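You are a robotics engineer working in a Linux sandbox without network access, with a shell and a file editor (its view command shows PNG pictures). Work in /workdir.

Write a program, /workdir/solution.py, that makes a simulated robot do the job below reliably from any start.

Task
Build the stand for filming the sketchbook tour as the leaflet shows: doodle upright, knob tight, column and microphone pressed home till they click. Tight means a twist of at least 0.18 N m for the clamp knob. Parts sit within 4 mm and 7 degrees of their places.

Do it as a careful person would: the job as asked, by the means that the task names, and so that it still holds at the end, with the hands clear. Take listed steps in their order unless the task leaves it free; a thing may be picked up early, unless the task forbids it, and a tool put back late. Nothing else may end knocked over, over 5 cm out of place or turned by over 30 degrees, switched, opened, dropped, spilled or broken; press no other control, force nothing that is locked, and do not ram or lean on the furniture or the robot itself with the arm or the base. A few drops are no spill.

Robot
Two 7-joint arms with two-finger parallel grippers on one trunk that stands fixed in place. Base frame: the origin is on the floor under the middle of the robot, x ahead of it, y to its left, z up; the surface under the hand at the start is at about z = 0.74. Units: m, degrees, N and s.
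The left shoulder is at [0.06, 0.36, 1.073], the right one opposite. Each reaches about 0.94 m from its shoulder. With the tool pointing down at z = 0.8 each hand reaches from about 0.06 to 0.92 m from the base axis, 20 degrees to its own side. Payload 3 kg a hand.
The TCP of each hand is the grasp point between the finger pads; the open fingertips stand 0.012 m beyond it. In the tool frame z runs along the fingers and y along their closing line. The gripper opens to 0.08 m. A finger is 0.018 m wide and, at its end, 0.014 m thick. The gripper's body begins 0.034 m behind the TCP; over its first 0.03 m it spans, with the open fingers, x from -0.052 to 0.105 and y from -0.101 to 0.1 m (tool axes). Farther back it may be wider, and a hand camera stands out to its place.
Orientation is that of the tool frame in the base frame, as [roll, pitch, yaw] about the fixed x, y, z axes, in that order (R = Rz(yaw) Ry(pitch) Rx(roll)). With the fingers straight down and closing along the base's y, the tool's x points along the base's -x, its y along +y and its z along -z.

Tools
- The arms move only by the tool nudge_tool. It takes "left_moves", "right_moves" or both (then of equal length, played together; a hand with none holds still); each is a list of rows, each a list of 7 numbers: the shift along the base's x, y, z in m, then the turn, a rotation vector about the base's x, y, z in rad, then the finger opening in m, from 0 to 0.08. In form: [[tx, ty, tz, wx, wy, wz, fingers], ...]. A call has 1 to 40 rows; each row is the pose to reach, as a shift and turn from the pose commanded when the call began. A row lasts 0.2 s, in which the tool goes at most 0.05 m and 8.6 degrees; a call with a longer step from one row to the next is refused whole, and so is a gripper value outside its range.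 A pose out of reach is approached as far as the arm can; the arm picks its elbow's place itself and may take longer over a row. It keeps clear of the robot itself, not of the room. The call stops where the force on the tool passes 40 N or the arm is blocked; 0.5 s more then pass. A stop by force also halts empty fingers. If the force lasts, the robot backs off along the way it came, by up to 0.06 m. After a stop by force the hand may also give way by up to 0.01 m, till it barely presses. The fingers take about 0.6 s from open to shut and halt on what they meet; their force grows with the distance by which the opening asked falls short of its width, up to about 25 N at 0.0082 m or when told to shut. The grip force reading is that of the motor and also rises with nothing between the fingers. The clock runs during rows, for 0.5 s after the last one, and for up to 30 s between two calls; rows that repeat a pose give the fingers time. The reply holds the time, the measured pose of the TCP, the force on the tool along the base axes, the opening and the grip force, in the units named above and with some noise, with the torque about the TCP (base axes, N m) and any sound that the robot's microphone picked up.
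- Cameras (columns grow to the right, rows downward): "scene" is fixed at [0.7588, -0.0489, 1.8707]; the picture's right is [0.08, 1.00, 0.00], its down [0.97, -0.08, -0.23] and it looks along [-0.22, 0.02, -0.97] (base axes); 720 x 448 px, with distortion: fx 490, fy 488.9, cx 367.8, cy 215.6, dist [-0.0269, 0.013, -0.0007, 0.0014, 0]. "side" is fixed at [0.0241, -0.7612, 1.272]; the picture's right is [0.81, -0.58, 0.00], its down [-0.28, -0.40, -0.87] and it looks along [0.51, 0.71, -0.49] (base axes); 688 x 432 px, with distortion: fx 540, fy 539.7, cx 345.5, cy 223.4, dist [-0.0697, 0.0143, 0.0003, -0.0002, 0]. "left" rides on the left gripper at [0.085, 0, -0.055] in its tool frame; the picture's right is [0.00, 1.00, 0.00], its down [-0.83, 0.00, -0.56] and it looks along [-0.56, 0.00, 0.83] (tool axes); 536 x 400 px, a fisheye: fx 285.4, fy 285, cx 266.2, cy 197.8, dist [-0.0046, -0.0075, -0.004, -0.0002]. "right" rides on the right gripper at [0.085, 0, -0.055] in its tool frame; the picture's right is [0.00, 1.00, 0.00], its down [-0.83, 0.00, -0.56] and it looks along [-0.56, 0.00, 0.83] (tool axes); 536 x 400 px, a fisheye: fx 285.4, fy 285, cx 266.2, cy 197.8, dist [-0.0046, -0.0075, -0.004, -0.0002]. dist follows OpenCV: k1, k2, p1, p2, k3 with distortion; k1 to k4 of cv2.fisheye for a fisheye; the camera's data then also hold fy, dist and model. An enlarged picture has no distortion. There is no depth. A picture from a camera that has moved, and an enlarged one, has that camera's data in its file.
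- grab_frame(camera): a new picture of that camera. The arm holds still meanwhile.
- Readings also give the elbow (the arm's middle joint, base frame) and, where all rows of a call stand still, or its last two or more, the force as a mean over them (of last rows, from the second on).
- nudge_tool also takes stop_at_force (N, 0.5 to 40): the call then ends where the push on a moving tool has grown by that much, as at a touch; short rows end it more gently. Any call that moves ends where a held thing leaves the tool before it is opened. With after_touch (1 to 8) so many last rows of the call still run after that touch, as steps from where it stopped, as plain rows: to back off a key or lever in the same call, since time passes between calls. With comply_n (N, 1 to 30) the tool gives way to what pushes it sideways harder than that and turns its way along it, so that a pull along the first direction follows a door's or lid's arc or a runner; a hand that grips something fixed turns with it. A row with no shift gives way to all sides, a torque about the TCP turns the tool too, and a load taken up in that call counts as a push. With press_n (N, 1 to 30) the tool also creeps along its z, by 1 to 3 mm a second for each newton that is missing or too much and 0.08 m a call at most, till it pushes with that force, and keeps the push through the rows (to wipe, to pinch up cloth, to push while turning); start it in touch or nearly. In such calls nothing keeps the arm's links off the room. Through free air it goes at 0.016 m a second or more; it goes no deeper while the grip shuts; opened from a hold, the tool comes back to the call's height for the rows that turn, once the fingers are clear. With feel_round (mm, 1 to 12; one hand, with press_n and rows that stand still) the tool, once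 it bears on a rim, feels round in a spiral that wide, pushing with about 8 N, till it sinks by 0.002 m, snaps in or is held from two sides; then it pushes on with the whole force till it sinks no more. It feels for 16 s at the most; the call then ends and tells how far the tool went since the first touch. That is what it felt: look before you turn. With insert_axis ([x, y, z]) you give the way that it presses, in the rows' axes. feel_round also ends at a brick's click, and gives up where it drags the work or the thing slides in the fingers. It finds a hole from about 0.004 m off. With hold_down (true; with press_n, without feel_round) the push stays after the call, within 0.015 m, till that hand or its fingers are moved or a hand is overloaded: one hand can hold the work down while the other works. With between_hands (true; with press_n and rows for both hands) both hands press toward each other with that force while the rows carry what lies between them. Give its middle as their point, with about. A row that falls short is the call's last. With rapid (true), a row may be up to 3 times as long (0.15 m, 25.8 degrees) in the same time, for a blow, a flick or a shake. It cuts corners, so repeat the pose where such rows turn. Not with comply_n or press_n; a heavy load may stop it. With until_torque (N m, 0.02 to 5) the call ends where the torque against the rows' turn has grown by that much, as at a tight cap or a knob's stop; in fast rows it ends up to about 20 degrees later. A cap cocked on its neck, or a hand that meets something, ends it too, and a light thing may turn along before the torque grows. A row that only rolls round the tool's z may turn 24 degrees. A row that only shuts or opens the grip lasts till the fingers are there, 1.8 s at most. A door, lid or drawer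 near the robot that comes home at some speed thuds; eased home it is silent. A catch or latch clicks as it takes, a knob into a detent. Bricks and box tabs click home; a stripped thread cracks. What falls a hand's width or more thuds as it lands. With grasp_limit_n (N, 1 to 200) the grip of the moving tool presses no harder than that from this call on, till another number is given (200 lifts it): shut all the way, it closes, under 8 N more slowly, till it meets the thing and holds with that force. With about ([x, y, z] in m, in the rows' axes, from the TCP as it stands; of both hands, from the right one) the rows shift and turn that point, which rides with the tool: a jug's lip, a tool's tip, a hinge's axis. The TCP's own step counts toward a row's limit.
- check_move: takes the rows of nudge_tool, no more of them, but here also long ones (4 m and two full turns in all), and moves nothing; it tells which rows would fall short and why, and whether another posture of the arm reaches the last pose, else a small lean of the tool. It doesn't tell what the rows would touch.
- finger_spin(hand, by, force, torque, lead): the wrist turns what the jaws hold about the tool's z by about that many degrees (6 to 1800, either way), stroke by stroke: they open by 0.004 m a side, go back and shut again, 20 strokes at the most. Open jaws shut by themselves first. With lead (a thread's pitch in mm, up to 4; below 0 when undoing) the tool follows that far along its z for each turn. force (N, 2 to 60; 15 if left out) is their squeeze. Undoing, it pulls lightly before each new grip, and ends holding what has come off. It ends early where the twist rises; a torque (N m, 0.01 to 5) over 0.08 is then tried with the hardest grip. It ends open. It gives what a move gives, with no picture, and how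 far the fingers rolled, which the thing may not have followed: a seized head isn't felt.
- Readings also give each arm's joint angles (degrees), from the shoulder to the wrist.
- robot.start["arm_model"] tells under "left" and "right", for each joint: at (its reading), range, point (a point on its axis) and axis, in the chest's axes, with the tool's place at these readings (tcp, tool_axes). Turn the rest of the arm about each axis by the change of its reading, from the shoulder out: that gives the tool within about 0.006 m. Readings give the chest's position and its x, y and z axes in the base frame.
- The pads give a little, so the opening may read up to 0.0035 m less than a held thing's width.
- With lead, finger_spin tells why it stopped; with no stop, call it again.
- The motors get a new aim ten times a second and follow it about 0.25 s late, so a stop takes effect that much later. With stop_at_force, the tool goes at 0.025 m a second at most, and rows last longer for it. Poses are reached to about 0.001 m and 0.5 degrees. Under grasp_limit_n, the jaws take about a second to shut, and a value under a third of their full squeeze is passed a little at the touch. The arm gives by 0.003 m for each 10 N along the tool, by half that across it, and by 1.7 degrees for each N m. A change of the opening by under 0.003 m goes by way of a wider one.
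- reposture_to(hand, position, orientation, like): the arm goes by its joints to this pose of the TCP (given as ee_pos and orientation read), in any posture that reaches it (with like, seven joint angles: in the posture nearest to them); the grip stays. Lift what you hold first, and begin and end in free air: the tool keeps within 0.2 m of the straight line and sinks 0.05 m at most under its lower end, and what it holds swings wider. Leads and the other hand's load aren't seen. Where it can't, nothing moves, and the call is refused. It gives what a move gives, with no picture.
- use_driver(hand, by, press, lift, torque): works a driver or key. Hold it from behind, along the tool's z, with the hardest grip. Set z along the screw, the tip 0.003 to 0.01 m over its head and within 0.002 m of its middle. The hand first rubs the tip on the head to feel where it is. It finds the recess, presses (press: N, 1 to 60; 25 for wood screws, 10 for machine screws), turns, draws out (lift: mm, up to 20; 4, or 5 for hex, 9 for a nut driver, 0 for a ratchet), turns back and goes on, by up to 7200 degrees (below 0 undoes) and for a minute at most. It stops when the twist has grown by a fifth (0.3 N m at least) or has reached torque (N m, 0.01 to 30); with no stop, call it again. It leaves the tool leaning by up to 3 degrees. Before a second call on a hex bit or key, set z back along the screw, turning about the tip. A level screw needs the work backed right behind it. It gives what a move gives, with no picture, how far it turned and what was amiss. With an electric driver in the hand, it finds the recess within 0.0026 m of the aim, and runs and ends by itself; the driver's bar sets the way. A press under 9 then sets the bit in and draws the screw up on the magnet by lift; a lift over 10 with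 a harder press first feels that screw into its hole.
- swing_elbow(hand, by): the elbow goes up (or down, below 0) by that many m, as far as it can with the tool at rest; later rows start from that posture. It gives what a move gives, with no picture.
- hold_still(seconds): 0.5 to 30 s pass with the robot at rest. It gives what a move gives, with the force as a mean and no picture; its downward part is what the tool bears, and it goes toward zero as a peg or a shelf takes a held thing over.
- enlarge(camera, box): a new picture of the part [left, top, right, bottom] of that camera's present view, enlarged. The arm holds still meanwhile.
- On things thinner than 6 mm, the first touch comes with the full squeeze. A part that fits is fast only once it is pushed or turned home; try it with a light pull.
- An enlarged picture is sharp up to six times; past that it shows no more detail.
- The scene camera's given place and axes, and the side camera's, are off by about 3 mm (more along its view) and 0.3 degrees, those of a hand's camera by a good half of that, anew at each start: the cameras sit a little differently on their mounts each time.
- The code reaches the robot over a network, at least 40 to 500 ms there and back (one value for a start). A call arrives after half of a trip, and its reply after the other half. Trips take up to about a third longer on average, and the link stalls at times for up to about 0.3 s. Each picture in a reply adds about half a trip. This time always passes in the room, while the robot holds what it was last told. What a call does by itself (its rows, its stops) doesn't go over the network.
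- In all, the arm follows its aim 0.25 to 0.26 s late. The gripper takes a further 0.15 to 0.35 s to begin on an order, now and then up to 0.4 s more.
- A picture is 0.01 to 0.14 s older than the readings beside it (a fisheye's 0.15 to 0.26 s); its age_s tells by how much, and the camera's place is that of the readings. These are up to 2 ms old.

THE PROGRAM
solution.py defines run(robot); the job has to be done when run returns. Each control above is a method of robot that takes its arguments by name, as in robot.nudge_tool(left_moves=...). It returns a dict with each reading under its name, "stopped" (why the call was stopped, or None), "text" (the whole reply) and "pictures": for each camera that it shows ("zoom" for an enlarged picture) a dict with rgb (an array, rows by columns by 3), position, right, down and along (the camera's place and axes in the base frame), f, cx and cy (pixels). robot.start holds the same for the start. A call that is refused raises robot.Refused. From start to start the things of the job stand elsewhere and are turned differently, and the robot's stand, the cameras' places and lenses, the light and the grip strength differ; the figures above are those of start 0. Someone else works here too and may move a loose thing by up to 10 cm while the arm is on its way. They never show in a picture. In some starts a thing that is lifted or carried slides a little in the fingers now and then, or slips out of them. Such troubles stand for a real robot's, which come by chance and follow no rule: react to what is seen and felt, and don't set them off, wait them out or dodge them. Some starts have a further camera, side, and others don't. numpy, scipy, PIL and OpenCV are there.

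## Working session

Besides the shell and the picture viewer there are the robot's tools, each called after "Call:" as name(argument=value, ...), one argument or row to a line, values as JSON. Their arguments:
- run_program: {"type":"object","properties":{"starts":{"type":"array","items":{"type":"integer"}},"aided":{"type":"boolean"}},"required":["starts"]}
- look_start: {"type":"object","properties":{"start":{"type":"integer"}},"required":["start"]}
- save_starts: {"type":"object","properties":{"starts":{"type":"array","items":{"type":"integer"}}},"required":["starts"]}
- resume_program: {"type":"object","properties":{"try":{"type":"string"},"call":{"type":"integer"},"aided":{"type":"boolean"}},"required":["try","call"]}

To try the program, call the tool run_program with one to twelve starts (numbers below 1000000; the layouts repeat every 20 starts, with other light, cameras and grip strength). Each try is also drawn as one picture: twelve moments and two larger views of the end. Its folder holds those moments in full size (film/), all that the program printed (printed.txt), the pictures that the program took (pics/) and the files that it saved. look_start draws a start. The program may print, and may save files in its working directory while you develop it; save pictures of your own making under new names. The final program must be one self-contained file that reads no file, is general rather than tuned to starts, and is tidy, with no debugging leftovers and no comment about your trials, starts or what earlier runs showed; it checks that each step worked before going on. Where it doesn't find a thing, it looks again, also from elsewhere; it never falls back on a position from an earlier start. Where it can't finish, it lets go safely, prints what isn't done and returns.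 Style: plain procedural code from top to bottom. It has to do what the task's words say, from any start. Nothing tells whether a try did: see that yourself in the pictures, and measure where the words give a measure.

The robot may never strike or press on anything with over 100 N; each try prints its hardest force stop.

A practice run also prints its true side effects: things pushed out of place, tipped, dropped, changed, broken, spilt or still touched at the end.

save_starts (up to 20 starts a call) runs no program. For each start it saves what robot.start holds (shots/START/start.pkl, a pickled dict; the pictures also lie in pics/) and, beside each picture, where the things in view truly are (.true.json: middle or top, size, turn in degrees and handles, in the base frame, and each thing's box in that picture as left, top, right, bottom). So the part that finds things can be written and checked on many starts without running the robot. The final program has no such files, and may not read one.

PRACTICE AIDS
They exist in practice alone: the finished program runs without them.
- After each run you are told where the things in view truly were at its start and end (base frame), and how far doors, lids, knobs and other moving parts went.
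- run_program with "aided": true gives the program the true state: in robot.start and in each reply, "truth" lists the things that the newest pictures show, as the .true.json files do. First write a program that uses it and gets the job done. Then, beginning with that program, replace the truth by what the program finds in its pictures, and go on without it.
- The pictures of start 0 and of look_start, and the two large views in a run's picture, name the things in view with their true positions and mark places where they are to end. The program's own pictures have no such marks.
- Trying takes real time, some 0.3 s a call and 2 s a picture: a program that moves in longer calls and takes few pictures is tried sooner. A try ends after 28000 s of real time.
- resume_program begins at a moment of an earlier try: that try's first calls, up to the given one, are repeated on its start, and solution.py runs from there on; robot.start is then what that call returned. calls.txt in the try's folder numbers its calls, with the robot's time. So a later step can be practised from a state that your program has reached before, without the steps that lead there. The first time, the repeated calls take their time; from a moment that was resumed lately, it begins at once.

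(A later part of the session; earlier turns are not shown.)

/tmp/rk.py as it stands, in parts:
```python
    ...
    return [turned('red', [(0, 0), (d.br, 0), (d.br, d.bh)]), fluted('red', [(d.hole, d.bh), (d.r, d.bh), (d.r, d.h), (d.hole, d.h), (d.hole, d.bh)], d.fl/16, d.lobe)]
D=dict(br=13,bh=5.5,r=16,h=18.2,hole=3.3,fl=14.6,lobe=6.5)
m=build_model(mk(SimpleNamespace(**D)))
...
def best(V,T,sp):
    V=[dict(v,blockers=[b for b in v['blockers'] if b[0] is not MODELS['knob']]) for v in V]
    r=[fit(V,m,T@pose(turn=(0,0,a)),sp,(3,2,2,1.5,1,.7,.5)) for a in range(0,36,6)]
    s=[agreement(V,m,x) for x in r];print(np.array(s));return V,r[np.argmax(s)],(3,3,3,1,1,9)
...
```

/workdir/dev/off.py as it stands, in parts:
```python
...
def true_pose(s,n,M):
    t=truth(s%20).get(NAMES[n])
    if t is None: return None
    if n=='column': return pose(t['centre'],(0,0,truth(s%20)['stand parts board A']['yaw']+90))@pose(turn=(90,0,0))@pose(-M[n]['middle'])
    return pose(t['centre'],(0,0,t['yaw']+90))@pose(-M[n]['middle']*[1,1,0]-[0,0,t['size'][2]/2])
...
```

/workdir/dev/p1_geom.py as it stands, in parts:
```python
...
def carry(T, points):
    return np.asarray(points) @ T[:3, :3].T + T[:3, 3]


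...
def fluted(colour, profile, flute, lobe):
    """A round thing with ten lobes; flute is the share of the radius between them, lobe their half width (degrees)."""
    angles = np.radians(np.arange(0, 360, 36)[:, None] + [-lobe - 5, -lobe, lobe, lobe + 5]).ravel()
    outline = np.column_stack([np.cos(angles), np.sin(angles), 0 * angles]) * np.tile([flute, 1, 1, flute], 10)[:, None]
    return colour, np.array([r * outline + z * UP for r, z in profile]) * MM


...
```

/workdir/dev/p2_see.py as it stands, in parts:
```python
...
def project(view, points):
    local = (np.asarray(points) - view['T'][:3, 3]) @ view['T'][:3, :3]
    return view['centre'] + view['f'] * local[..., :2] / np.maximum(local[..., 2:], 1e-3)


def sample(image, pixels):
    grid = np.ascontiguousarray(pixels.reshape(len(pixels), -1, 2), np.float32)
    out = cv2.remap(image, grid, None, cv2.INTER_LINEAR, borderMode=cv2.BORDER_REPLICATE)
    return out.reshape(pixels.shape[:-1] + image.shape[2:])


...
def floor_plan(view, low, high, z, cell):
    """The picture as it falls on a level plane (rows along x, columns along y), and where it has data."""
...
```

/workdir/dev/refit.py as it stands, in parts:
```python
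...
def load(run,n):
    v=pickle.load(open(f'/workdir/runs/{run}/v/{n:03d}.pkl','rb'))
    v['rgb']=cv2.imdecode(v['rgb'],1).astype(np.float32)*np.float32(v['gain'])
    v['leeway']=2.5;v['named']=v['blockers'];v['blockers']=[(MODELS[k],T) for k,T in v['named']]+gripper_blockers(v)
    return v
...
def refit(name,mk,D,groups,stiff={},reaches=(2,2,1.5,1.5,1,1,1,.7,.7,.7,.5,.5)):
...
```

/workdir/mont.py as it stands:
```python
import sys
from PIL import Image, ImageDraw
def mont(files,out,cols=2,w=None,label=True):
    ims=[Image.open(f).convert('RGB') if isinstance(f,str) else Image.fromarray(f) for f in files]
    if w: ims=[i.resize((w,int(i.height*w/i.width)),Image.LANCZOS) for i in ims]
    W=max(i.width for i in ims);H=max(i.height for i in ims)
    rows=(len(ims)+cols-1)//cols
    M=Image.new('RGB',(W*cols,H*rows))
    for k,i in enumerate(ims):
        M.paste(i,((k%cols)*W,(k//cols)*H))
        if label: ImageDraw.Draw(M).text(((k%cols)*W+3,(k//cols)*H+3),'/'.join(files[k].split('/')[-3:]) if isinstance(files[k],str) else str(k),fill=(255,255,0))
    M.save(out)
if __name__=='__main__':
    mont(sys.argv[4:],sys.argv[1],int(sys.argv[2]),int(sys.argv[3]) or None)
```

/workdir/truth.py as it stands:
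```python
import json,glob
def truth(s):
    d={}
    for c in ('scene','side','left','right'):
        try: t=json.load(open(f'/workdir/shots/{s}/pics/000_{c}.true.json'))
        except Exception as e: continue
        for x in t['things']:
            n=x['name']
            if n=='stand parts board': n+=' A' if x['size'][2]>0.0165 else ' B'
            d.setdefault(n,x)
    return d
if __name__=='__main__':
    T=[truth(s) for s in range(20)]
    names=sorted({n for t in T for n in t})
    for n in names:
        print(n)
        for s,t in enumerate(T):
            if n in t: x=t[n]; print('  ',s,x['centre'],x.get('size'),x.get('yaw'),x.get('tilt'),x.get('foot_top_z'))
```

View /tmp/m.png

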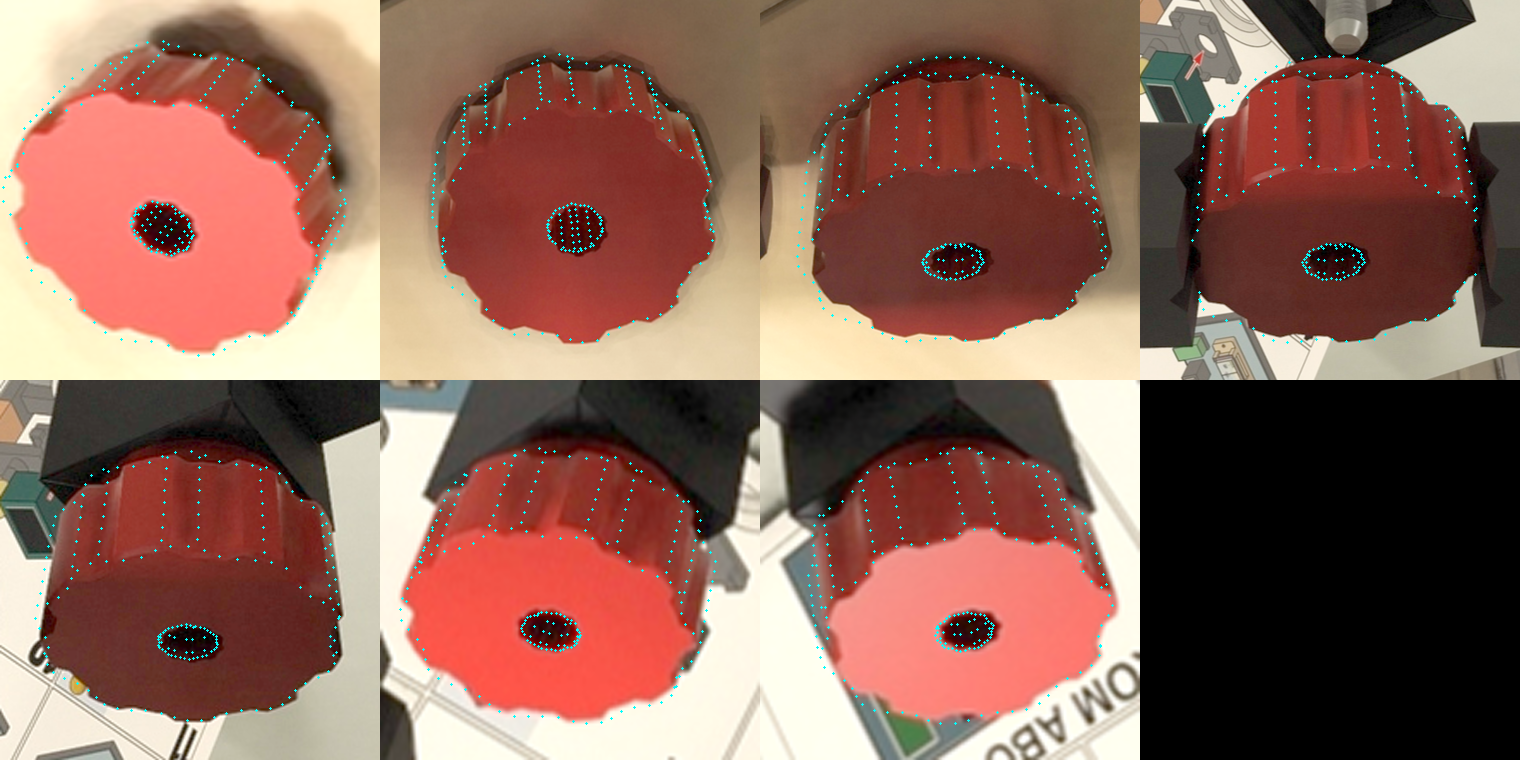

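```bash
cd /workdir && cat > /tmp/rk2.py <<'EOF'
exec(open('/workdir/dev/refit.py').read())
ims=[]
for n,c in [(318,(.5274,-.501,.7662)),(349,(.6278,-.1035,.9462)),(346,(.6278,-.1035,.9462))]:
    v=load('011_start1',n);c=np.array(c)
    for it in range(3):
        rgb,_,g=floor_plan(v,c[:2]-.005,c[:2]+.005,c[2],0.05*MM);w=rgb[...,0]<0.5*np.percentile(rgb[...,0],80);c=g[w].mean(0)
    a=np.radians(np.arange(0,360,.25));r=np.arange(12,18,.03)*MM
    P=c+r[:,None,None]*np.stack([np.cos(a),np.sin(a),0*a],-1)
    im=np.clip(sample(v['rgb'],project(v,P)),0,255).astype(np.uint8)[::-1].copy()
    for k in range(0,360,30): cv2.line(im,(k*4,0),(k*4,15),(0,0,255),1)
    for q in (14,15,16): im[199-int((q-12)/.03),::8]=(0,0,255)
    ims.append(im[...,::-1])
cv2.imwrite('/tmp/m.png',np.vstack(ims))
EOF
OMP_NUM_THREADS=1 python3 /tmp/rk2.py
```

```text
(no output)
```

View /tmp/m.png

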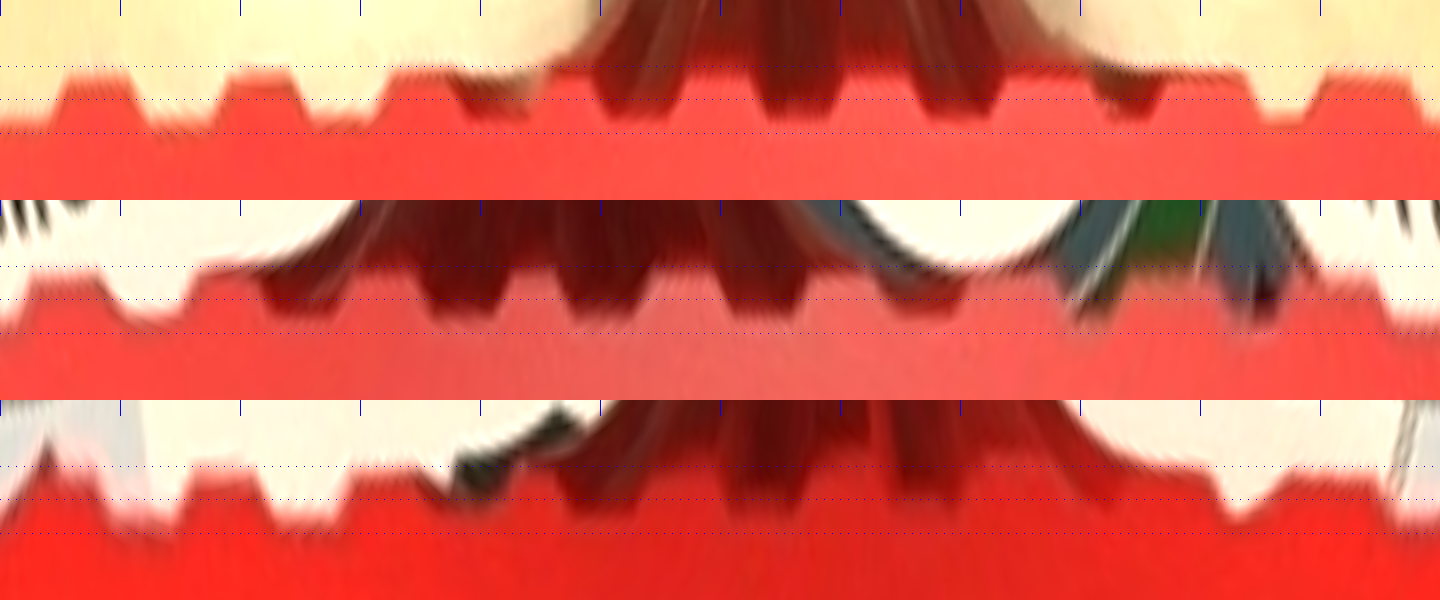

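```bash
cd /workdir && sed -i 's/with ten lobes/with nine lobes/; s/np.arange(0, 360, 36)/np.arange(0, 360, 40)/; s/\[flute, 1, 1, flute\], 10)/[flute, 1, 1, flute], 9)/' dev/p1_geom.py && sed -i 's/range(0,36,6)/range(0,40,5)/; s/lobe=6.5/lobe=8/; s/fl=14.6/fl=14.5/; s/br=13,/br=12.3,/' /tmp/rk.py && OMP_NUM_THREADS=1 python3 /tmp/rk.py
```

```text
[0.34 0.33 0.33 0.52 0.53 0.54 0.5  0.37]
[0.56 0.51 0.42 0.41 0.41 0.41 0.51 0.55]
[0.3  0.44 0.51 0.5  0.5  0.35 0.33 0.32]
knob rms 0.198 {'br': 11.85, 'bh': 6.03, 'r': 16.03, 'h': 17.97, 'hole': 3.4, 'fl': 14.67, 'lobe': 8.31}
  moved [ 0.09 -0.    0.18] [-0.11  0.18 -1.54] z 748.5 score [0.52 0.61 0.55]
  moved [-0.06  0.05  0.01] [-0.05  0.    1.24] z 951.9 score [0.63]
  moved [-0.16 -0.11  0.18] [0.08 0.03 0.8 ] z 928.2 score [0.51 0.54 0.51]
```

View /tmp/m.png

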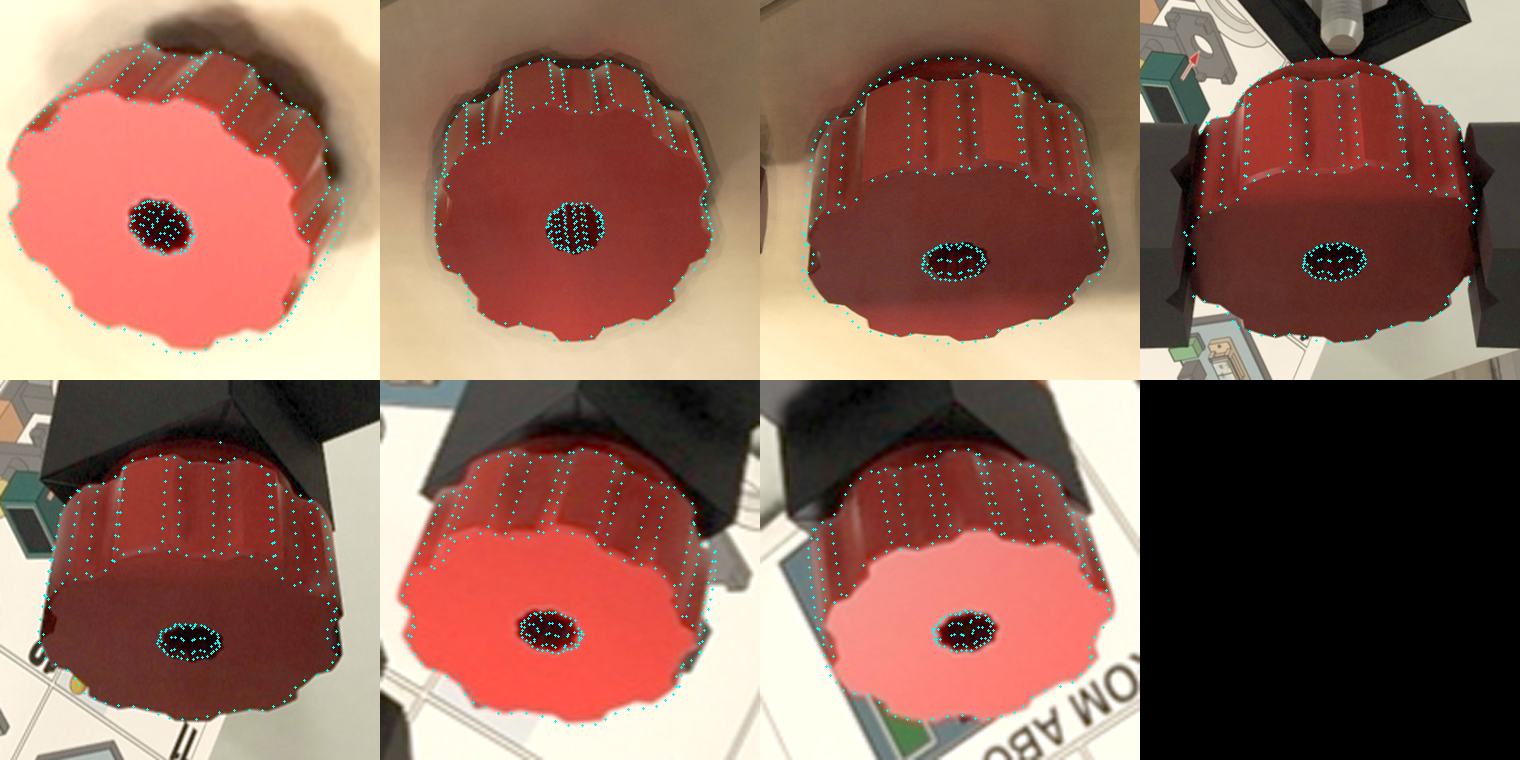

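```bash
cd /workdir && grep '^sight' runs/010_start1/log.txt | head -16 | sed 's/array(//g' | awk '{print $2,$3,$NF}' | tr '\n' ';'; echo; cat > /tmp/lf.py <<'EOF'
exec(open('/workdir/dev/off.py').read())
ims=[]
for s in range(20):
    st=pickle.load(open(f'/workdir/shots/{s}/start.pkl','rb'));p=st['pictures']['scene']
    T=true_pose(s,'leaflet',MODELS)
    u,w=np.meshgrid(np.linspace(210,-210,390),np.linspace(265,0,260))
    P=carry(T,np.stack([-95+139*w/265-1.5,u,w],-1)*MM)
    R=np.array([p['right'],p['down'],p['along']]);L=(P-p['position'])@R.T
    K=np.array([[p['f'],0,p['cx']],[0,p.get('fy',p['f']),p['cy']],[0,0,1]])
    px=cv2.projectPoints(L.reshape(-1,3),np.zeros(3),np.zeros(3),K,np.array(p['dist']))[0].reshape(260,390,2).astype(np.float32)
    im=cv2.remap(p['rgb'],px,None,cv2.INTER_CUBIC);im=np.clip(im*240./np.percentile(im,90),0,255).astype(np.uint8)
    ims.append(im[...,::-1])
cv2.imwrite('/tmp/m.png',np.vstack([np.hstack(ims[k:k+4]) for k in range(0,20,4)]))
EOF
OMP_NUM_THREADS=1 python3 /tmp/lf.py
```

```text
base scene 2.4s;leaflet scene 2.6s;leaflet scene 1.7s;left board 0.5s;right board 0.4s;battery scene 1.6s;rest scene 5.4s;book scene 1.8s;column scene 172.3s;ring light 9.2s;short spacer 1.4s;arm scene 12.5s;knob scene 1.0s;microphone scene 1.1s;camera scene 2.0s;long spacer 3.3s;Traceback (most recent call last):
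  File "/tmp/lf.py", line 7, in <module>
    P=carry(T,np.stack([-95+139*w/265-1.5,u,w],-1)*MM)
  File "<string>", line 30, in carry
TypeError: 'NoneType' object is not subscriptable
```

View /tmp/m.png

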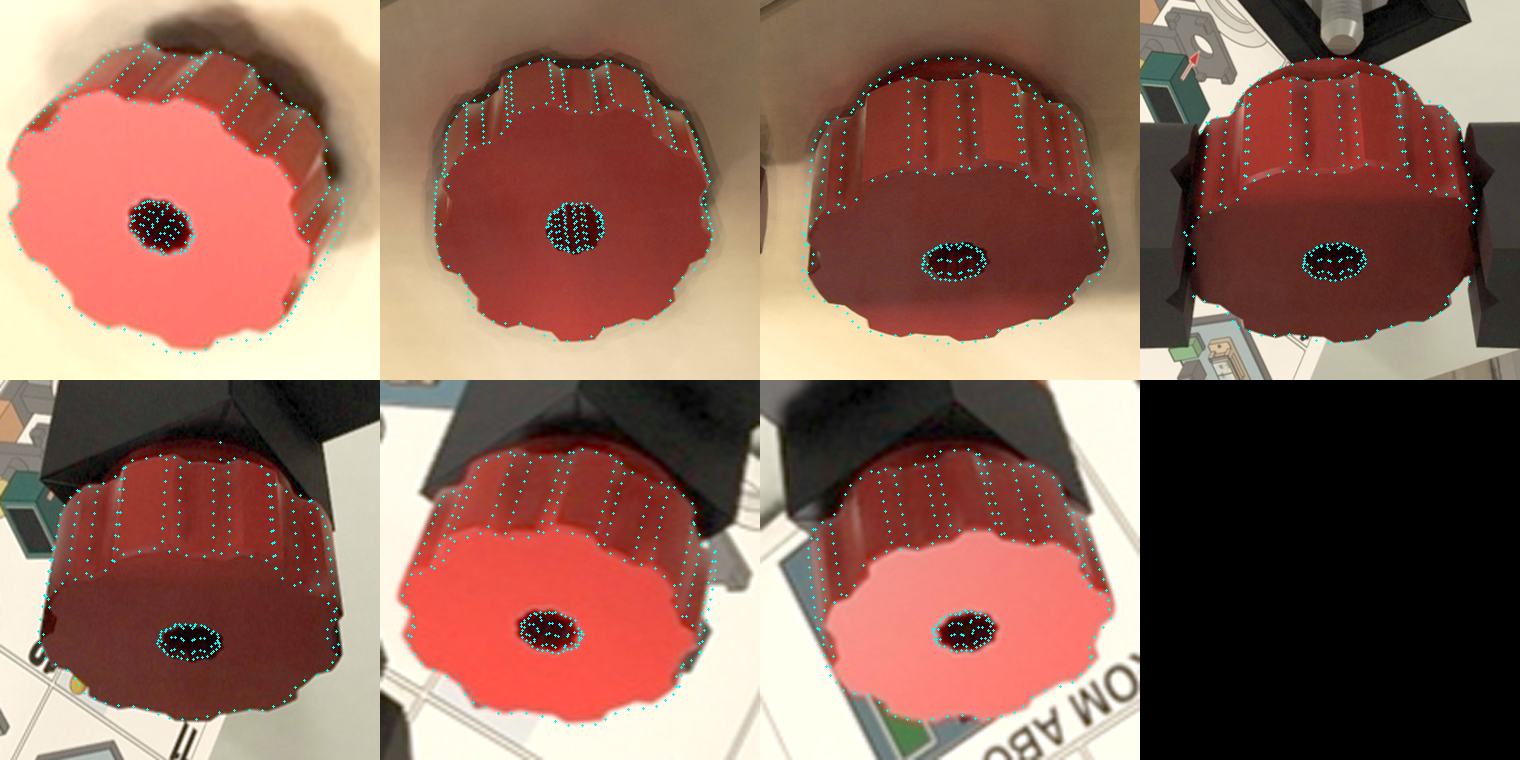

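```bash
cd /workdir && sed -i "s/    T=true_pose(s,'leaflet',MODELS)/    T=true_pose(s,'leaflet',MODELS)\n    if T is None: print('none',s);T=shifted(true_pose(s,'base',MODELS),(.285,0,0)) if true_pose(s,'base',MODELS) is not None else pose((.84,-.07,.74))/" /tmp/lf.py && rm /tmp/m.png && OMP_NUM_THREADS=1 python3 /tmp/lf.py
```

```text
none 2
none 3
none 7
none 10
none 11
none 12
none 13
none 14
```

View /tmp/m.png

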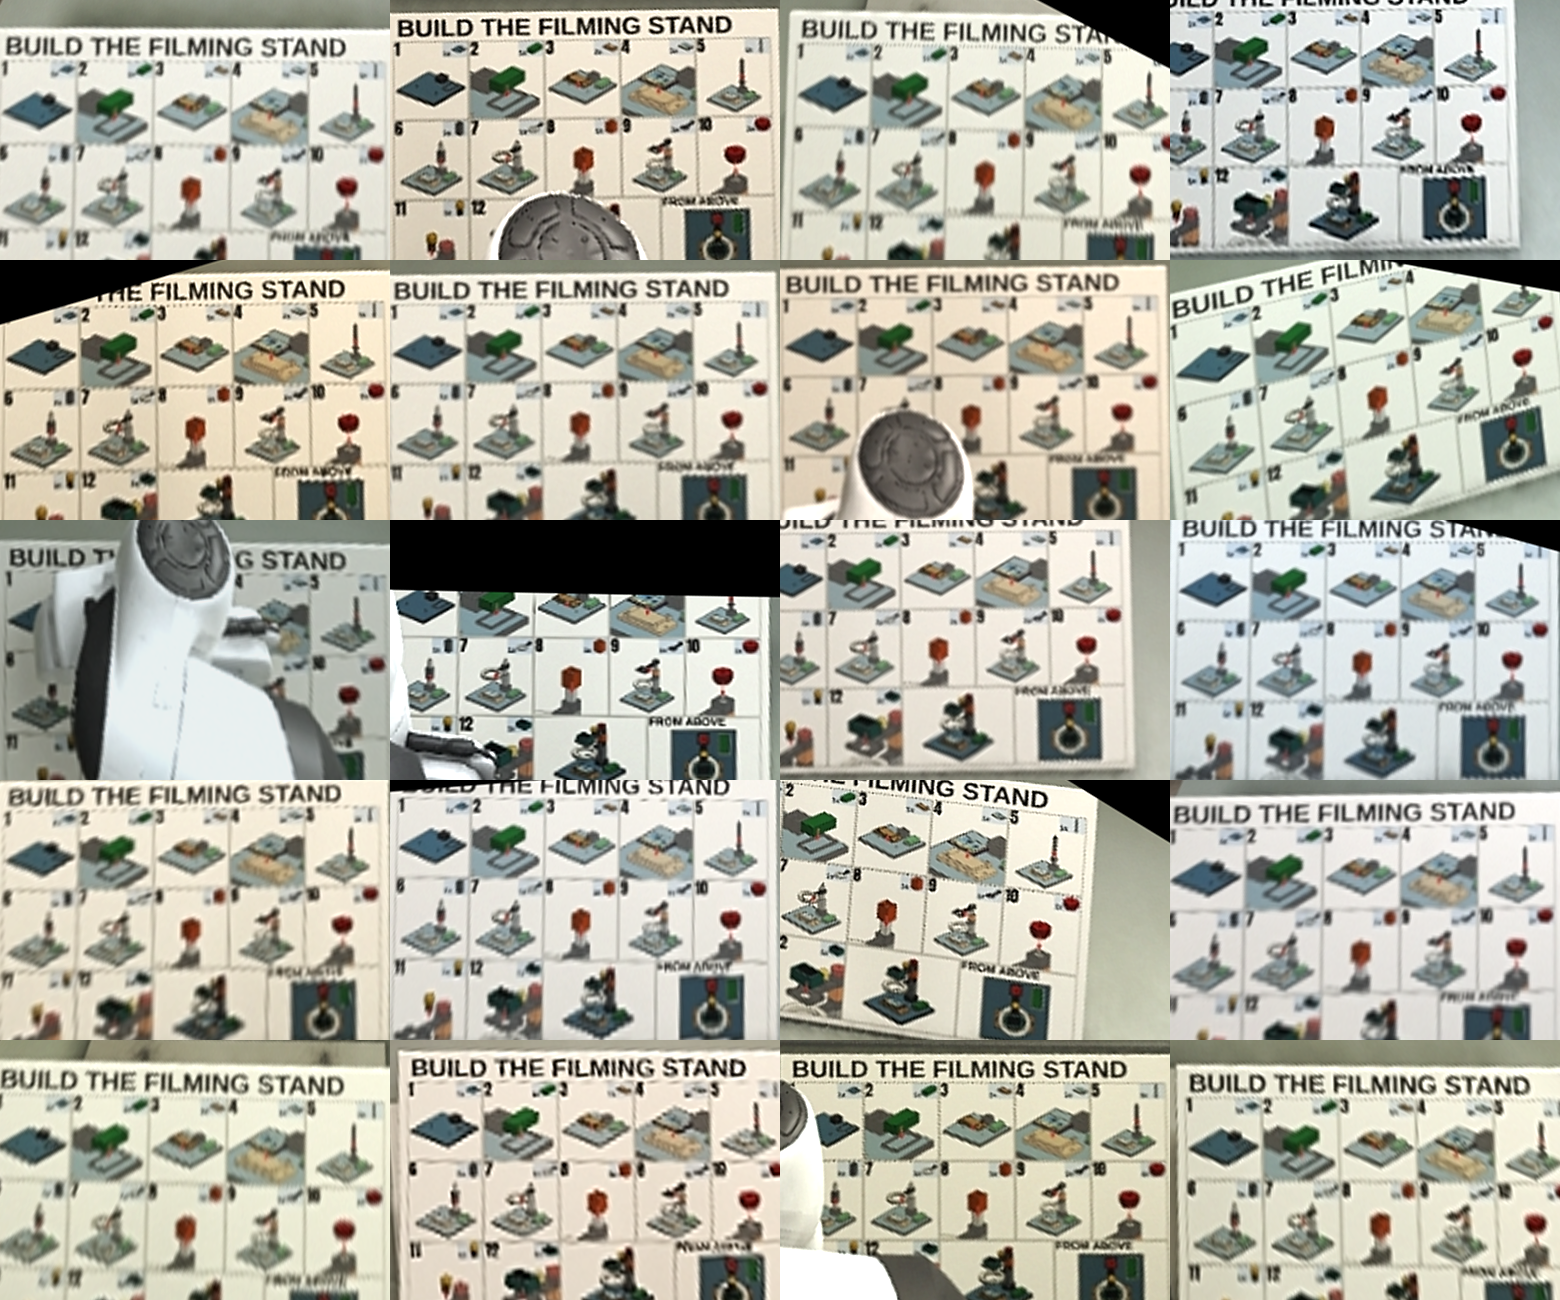

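```bash
cd /workdir && python3 mont.py /tmp/m.png 3 520 runs/010_start1/v/{204_check_grip_column,205_refit_parent_base,153_refit_parent_base,129_refit_parent_base,217_sits_well_column,235_refit_parent_column}.jpg
```

```text
(no output)
```

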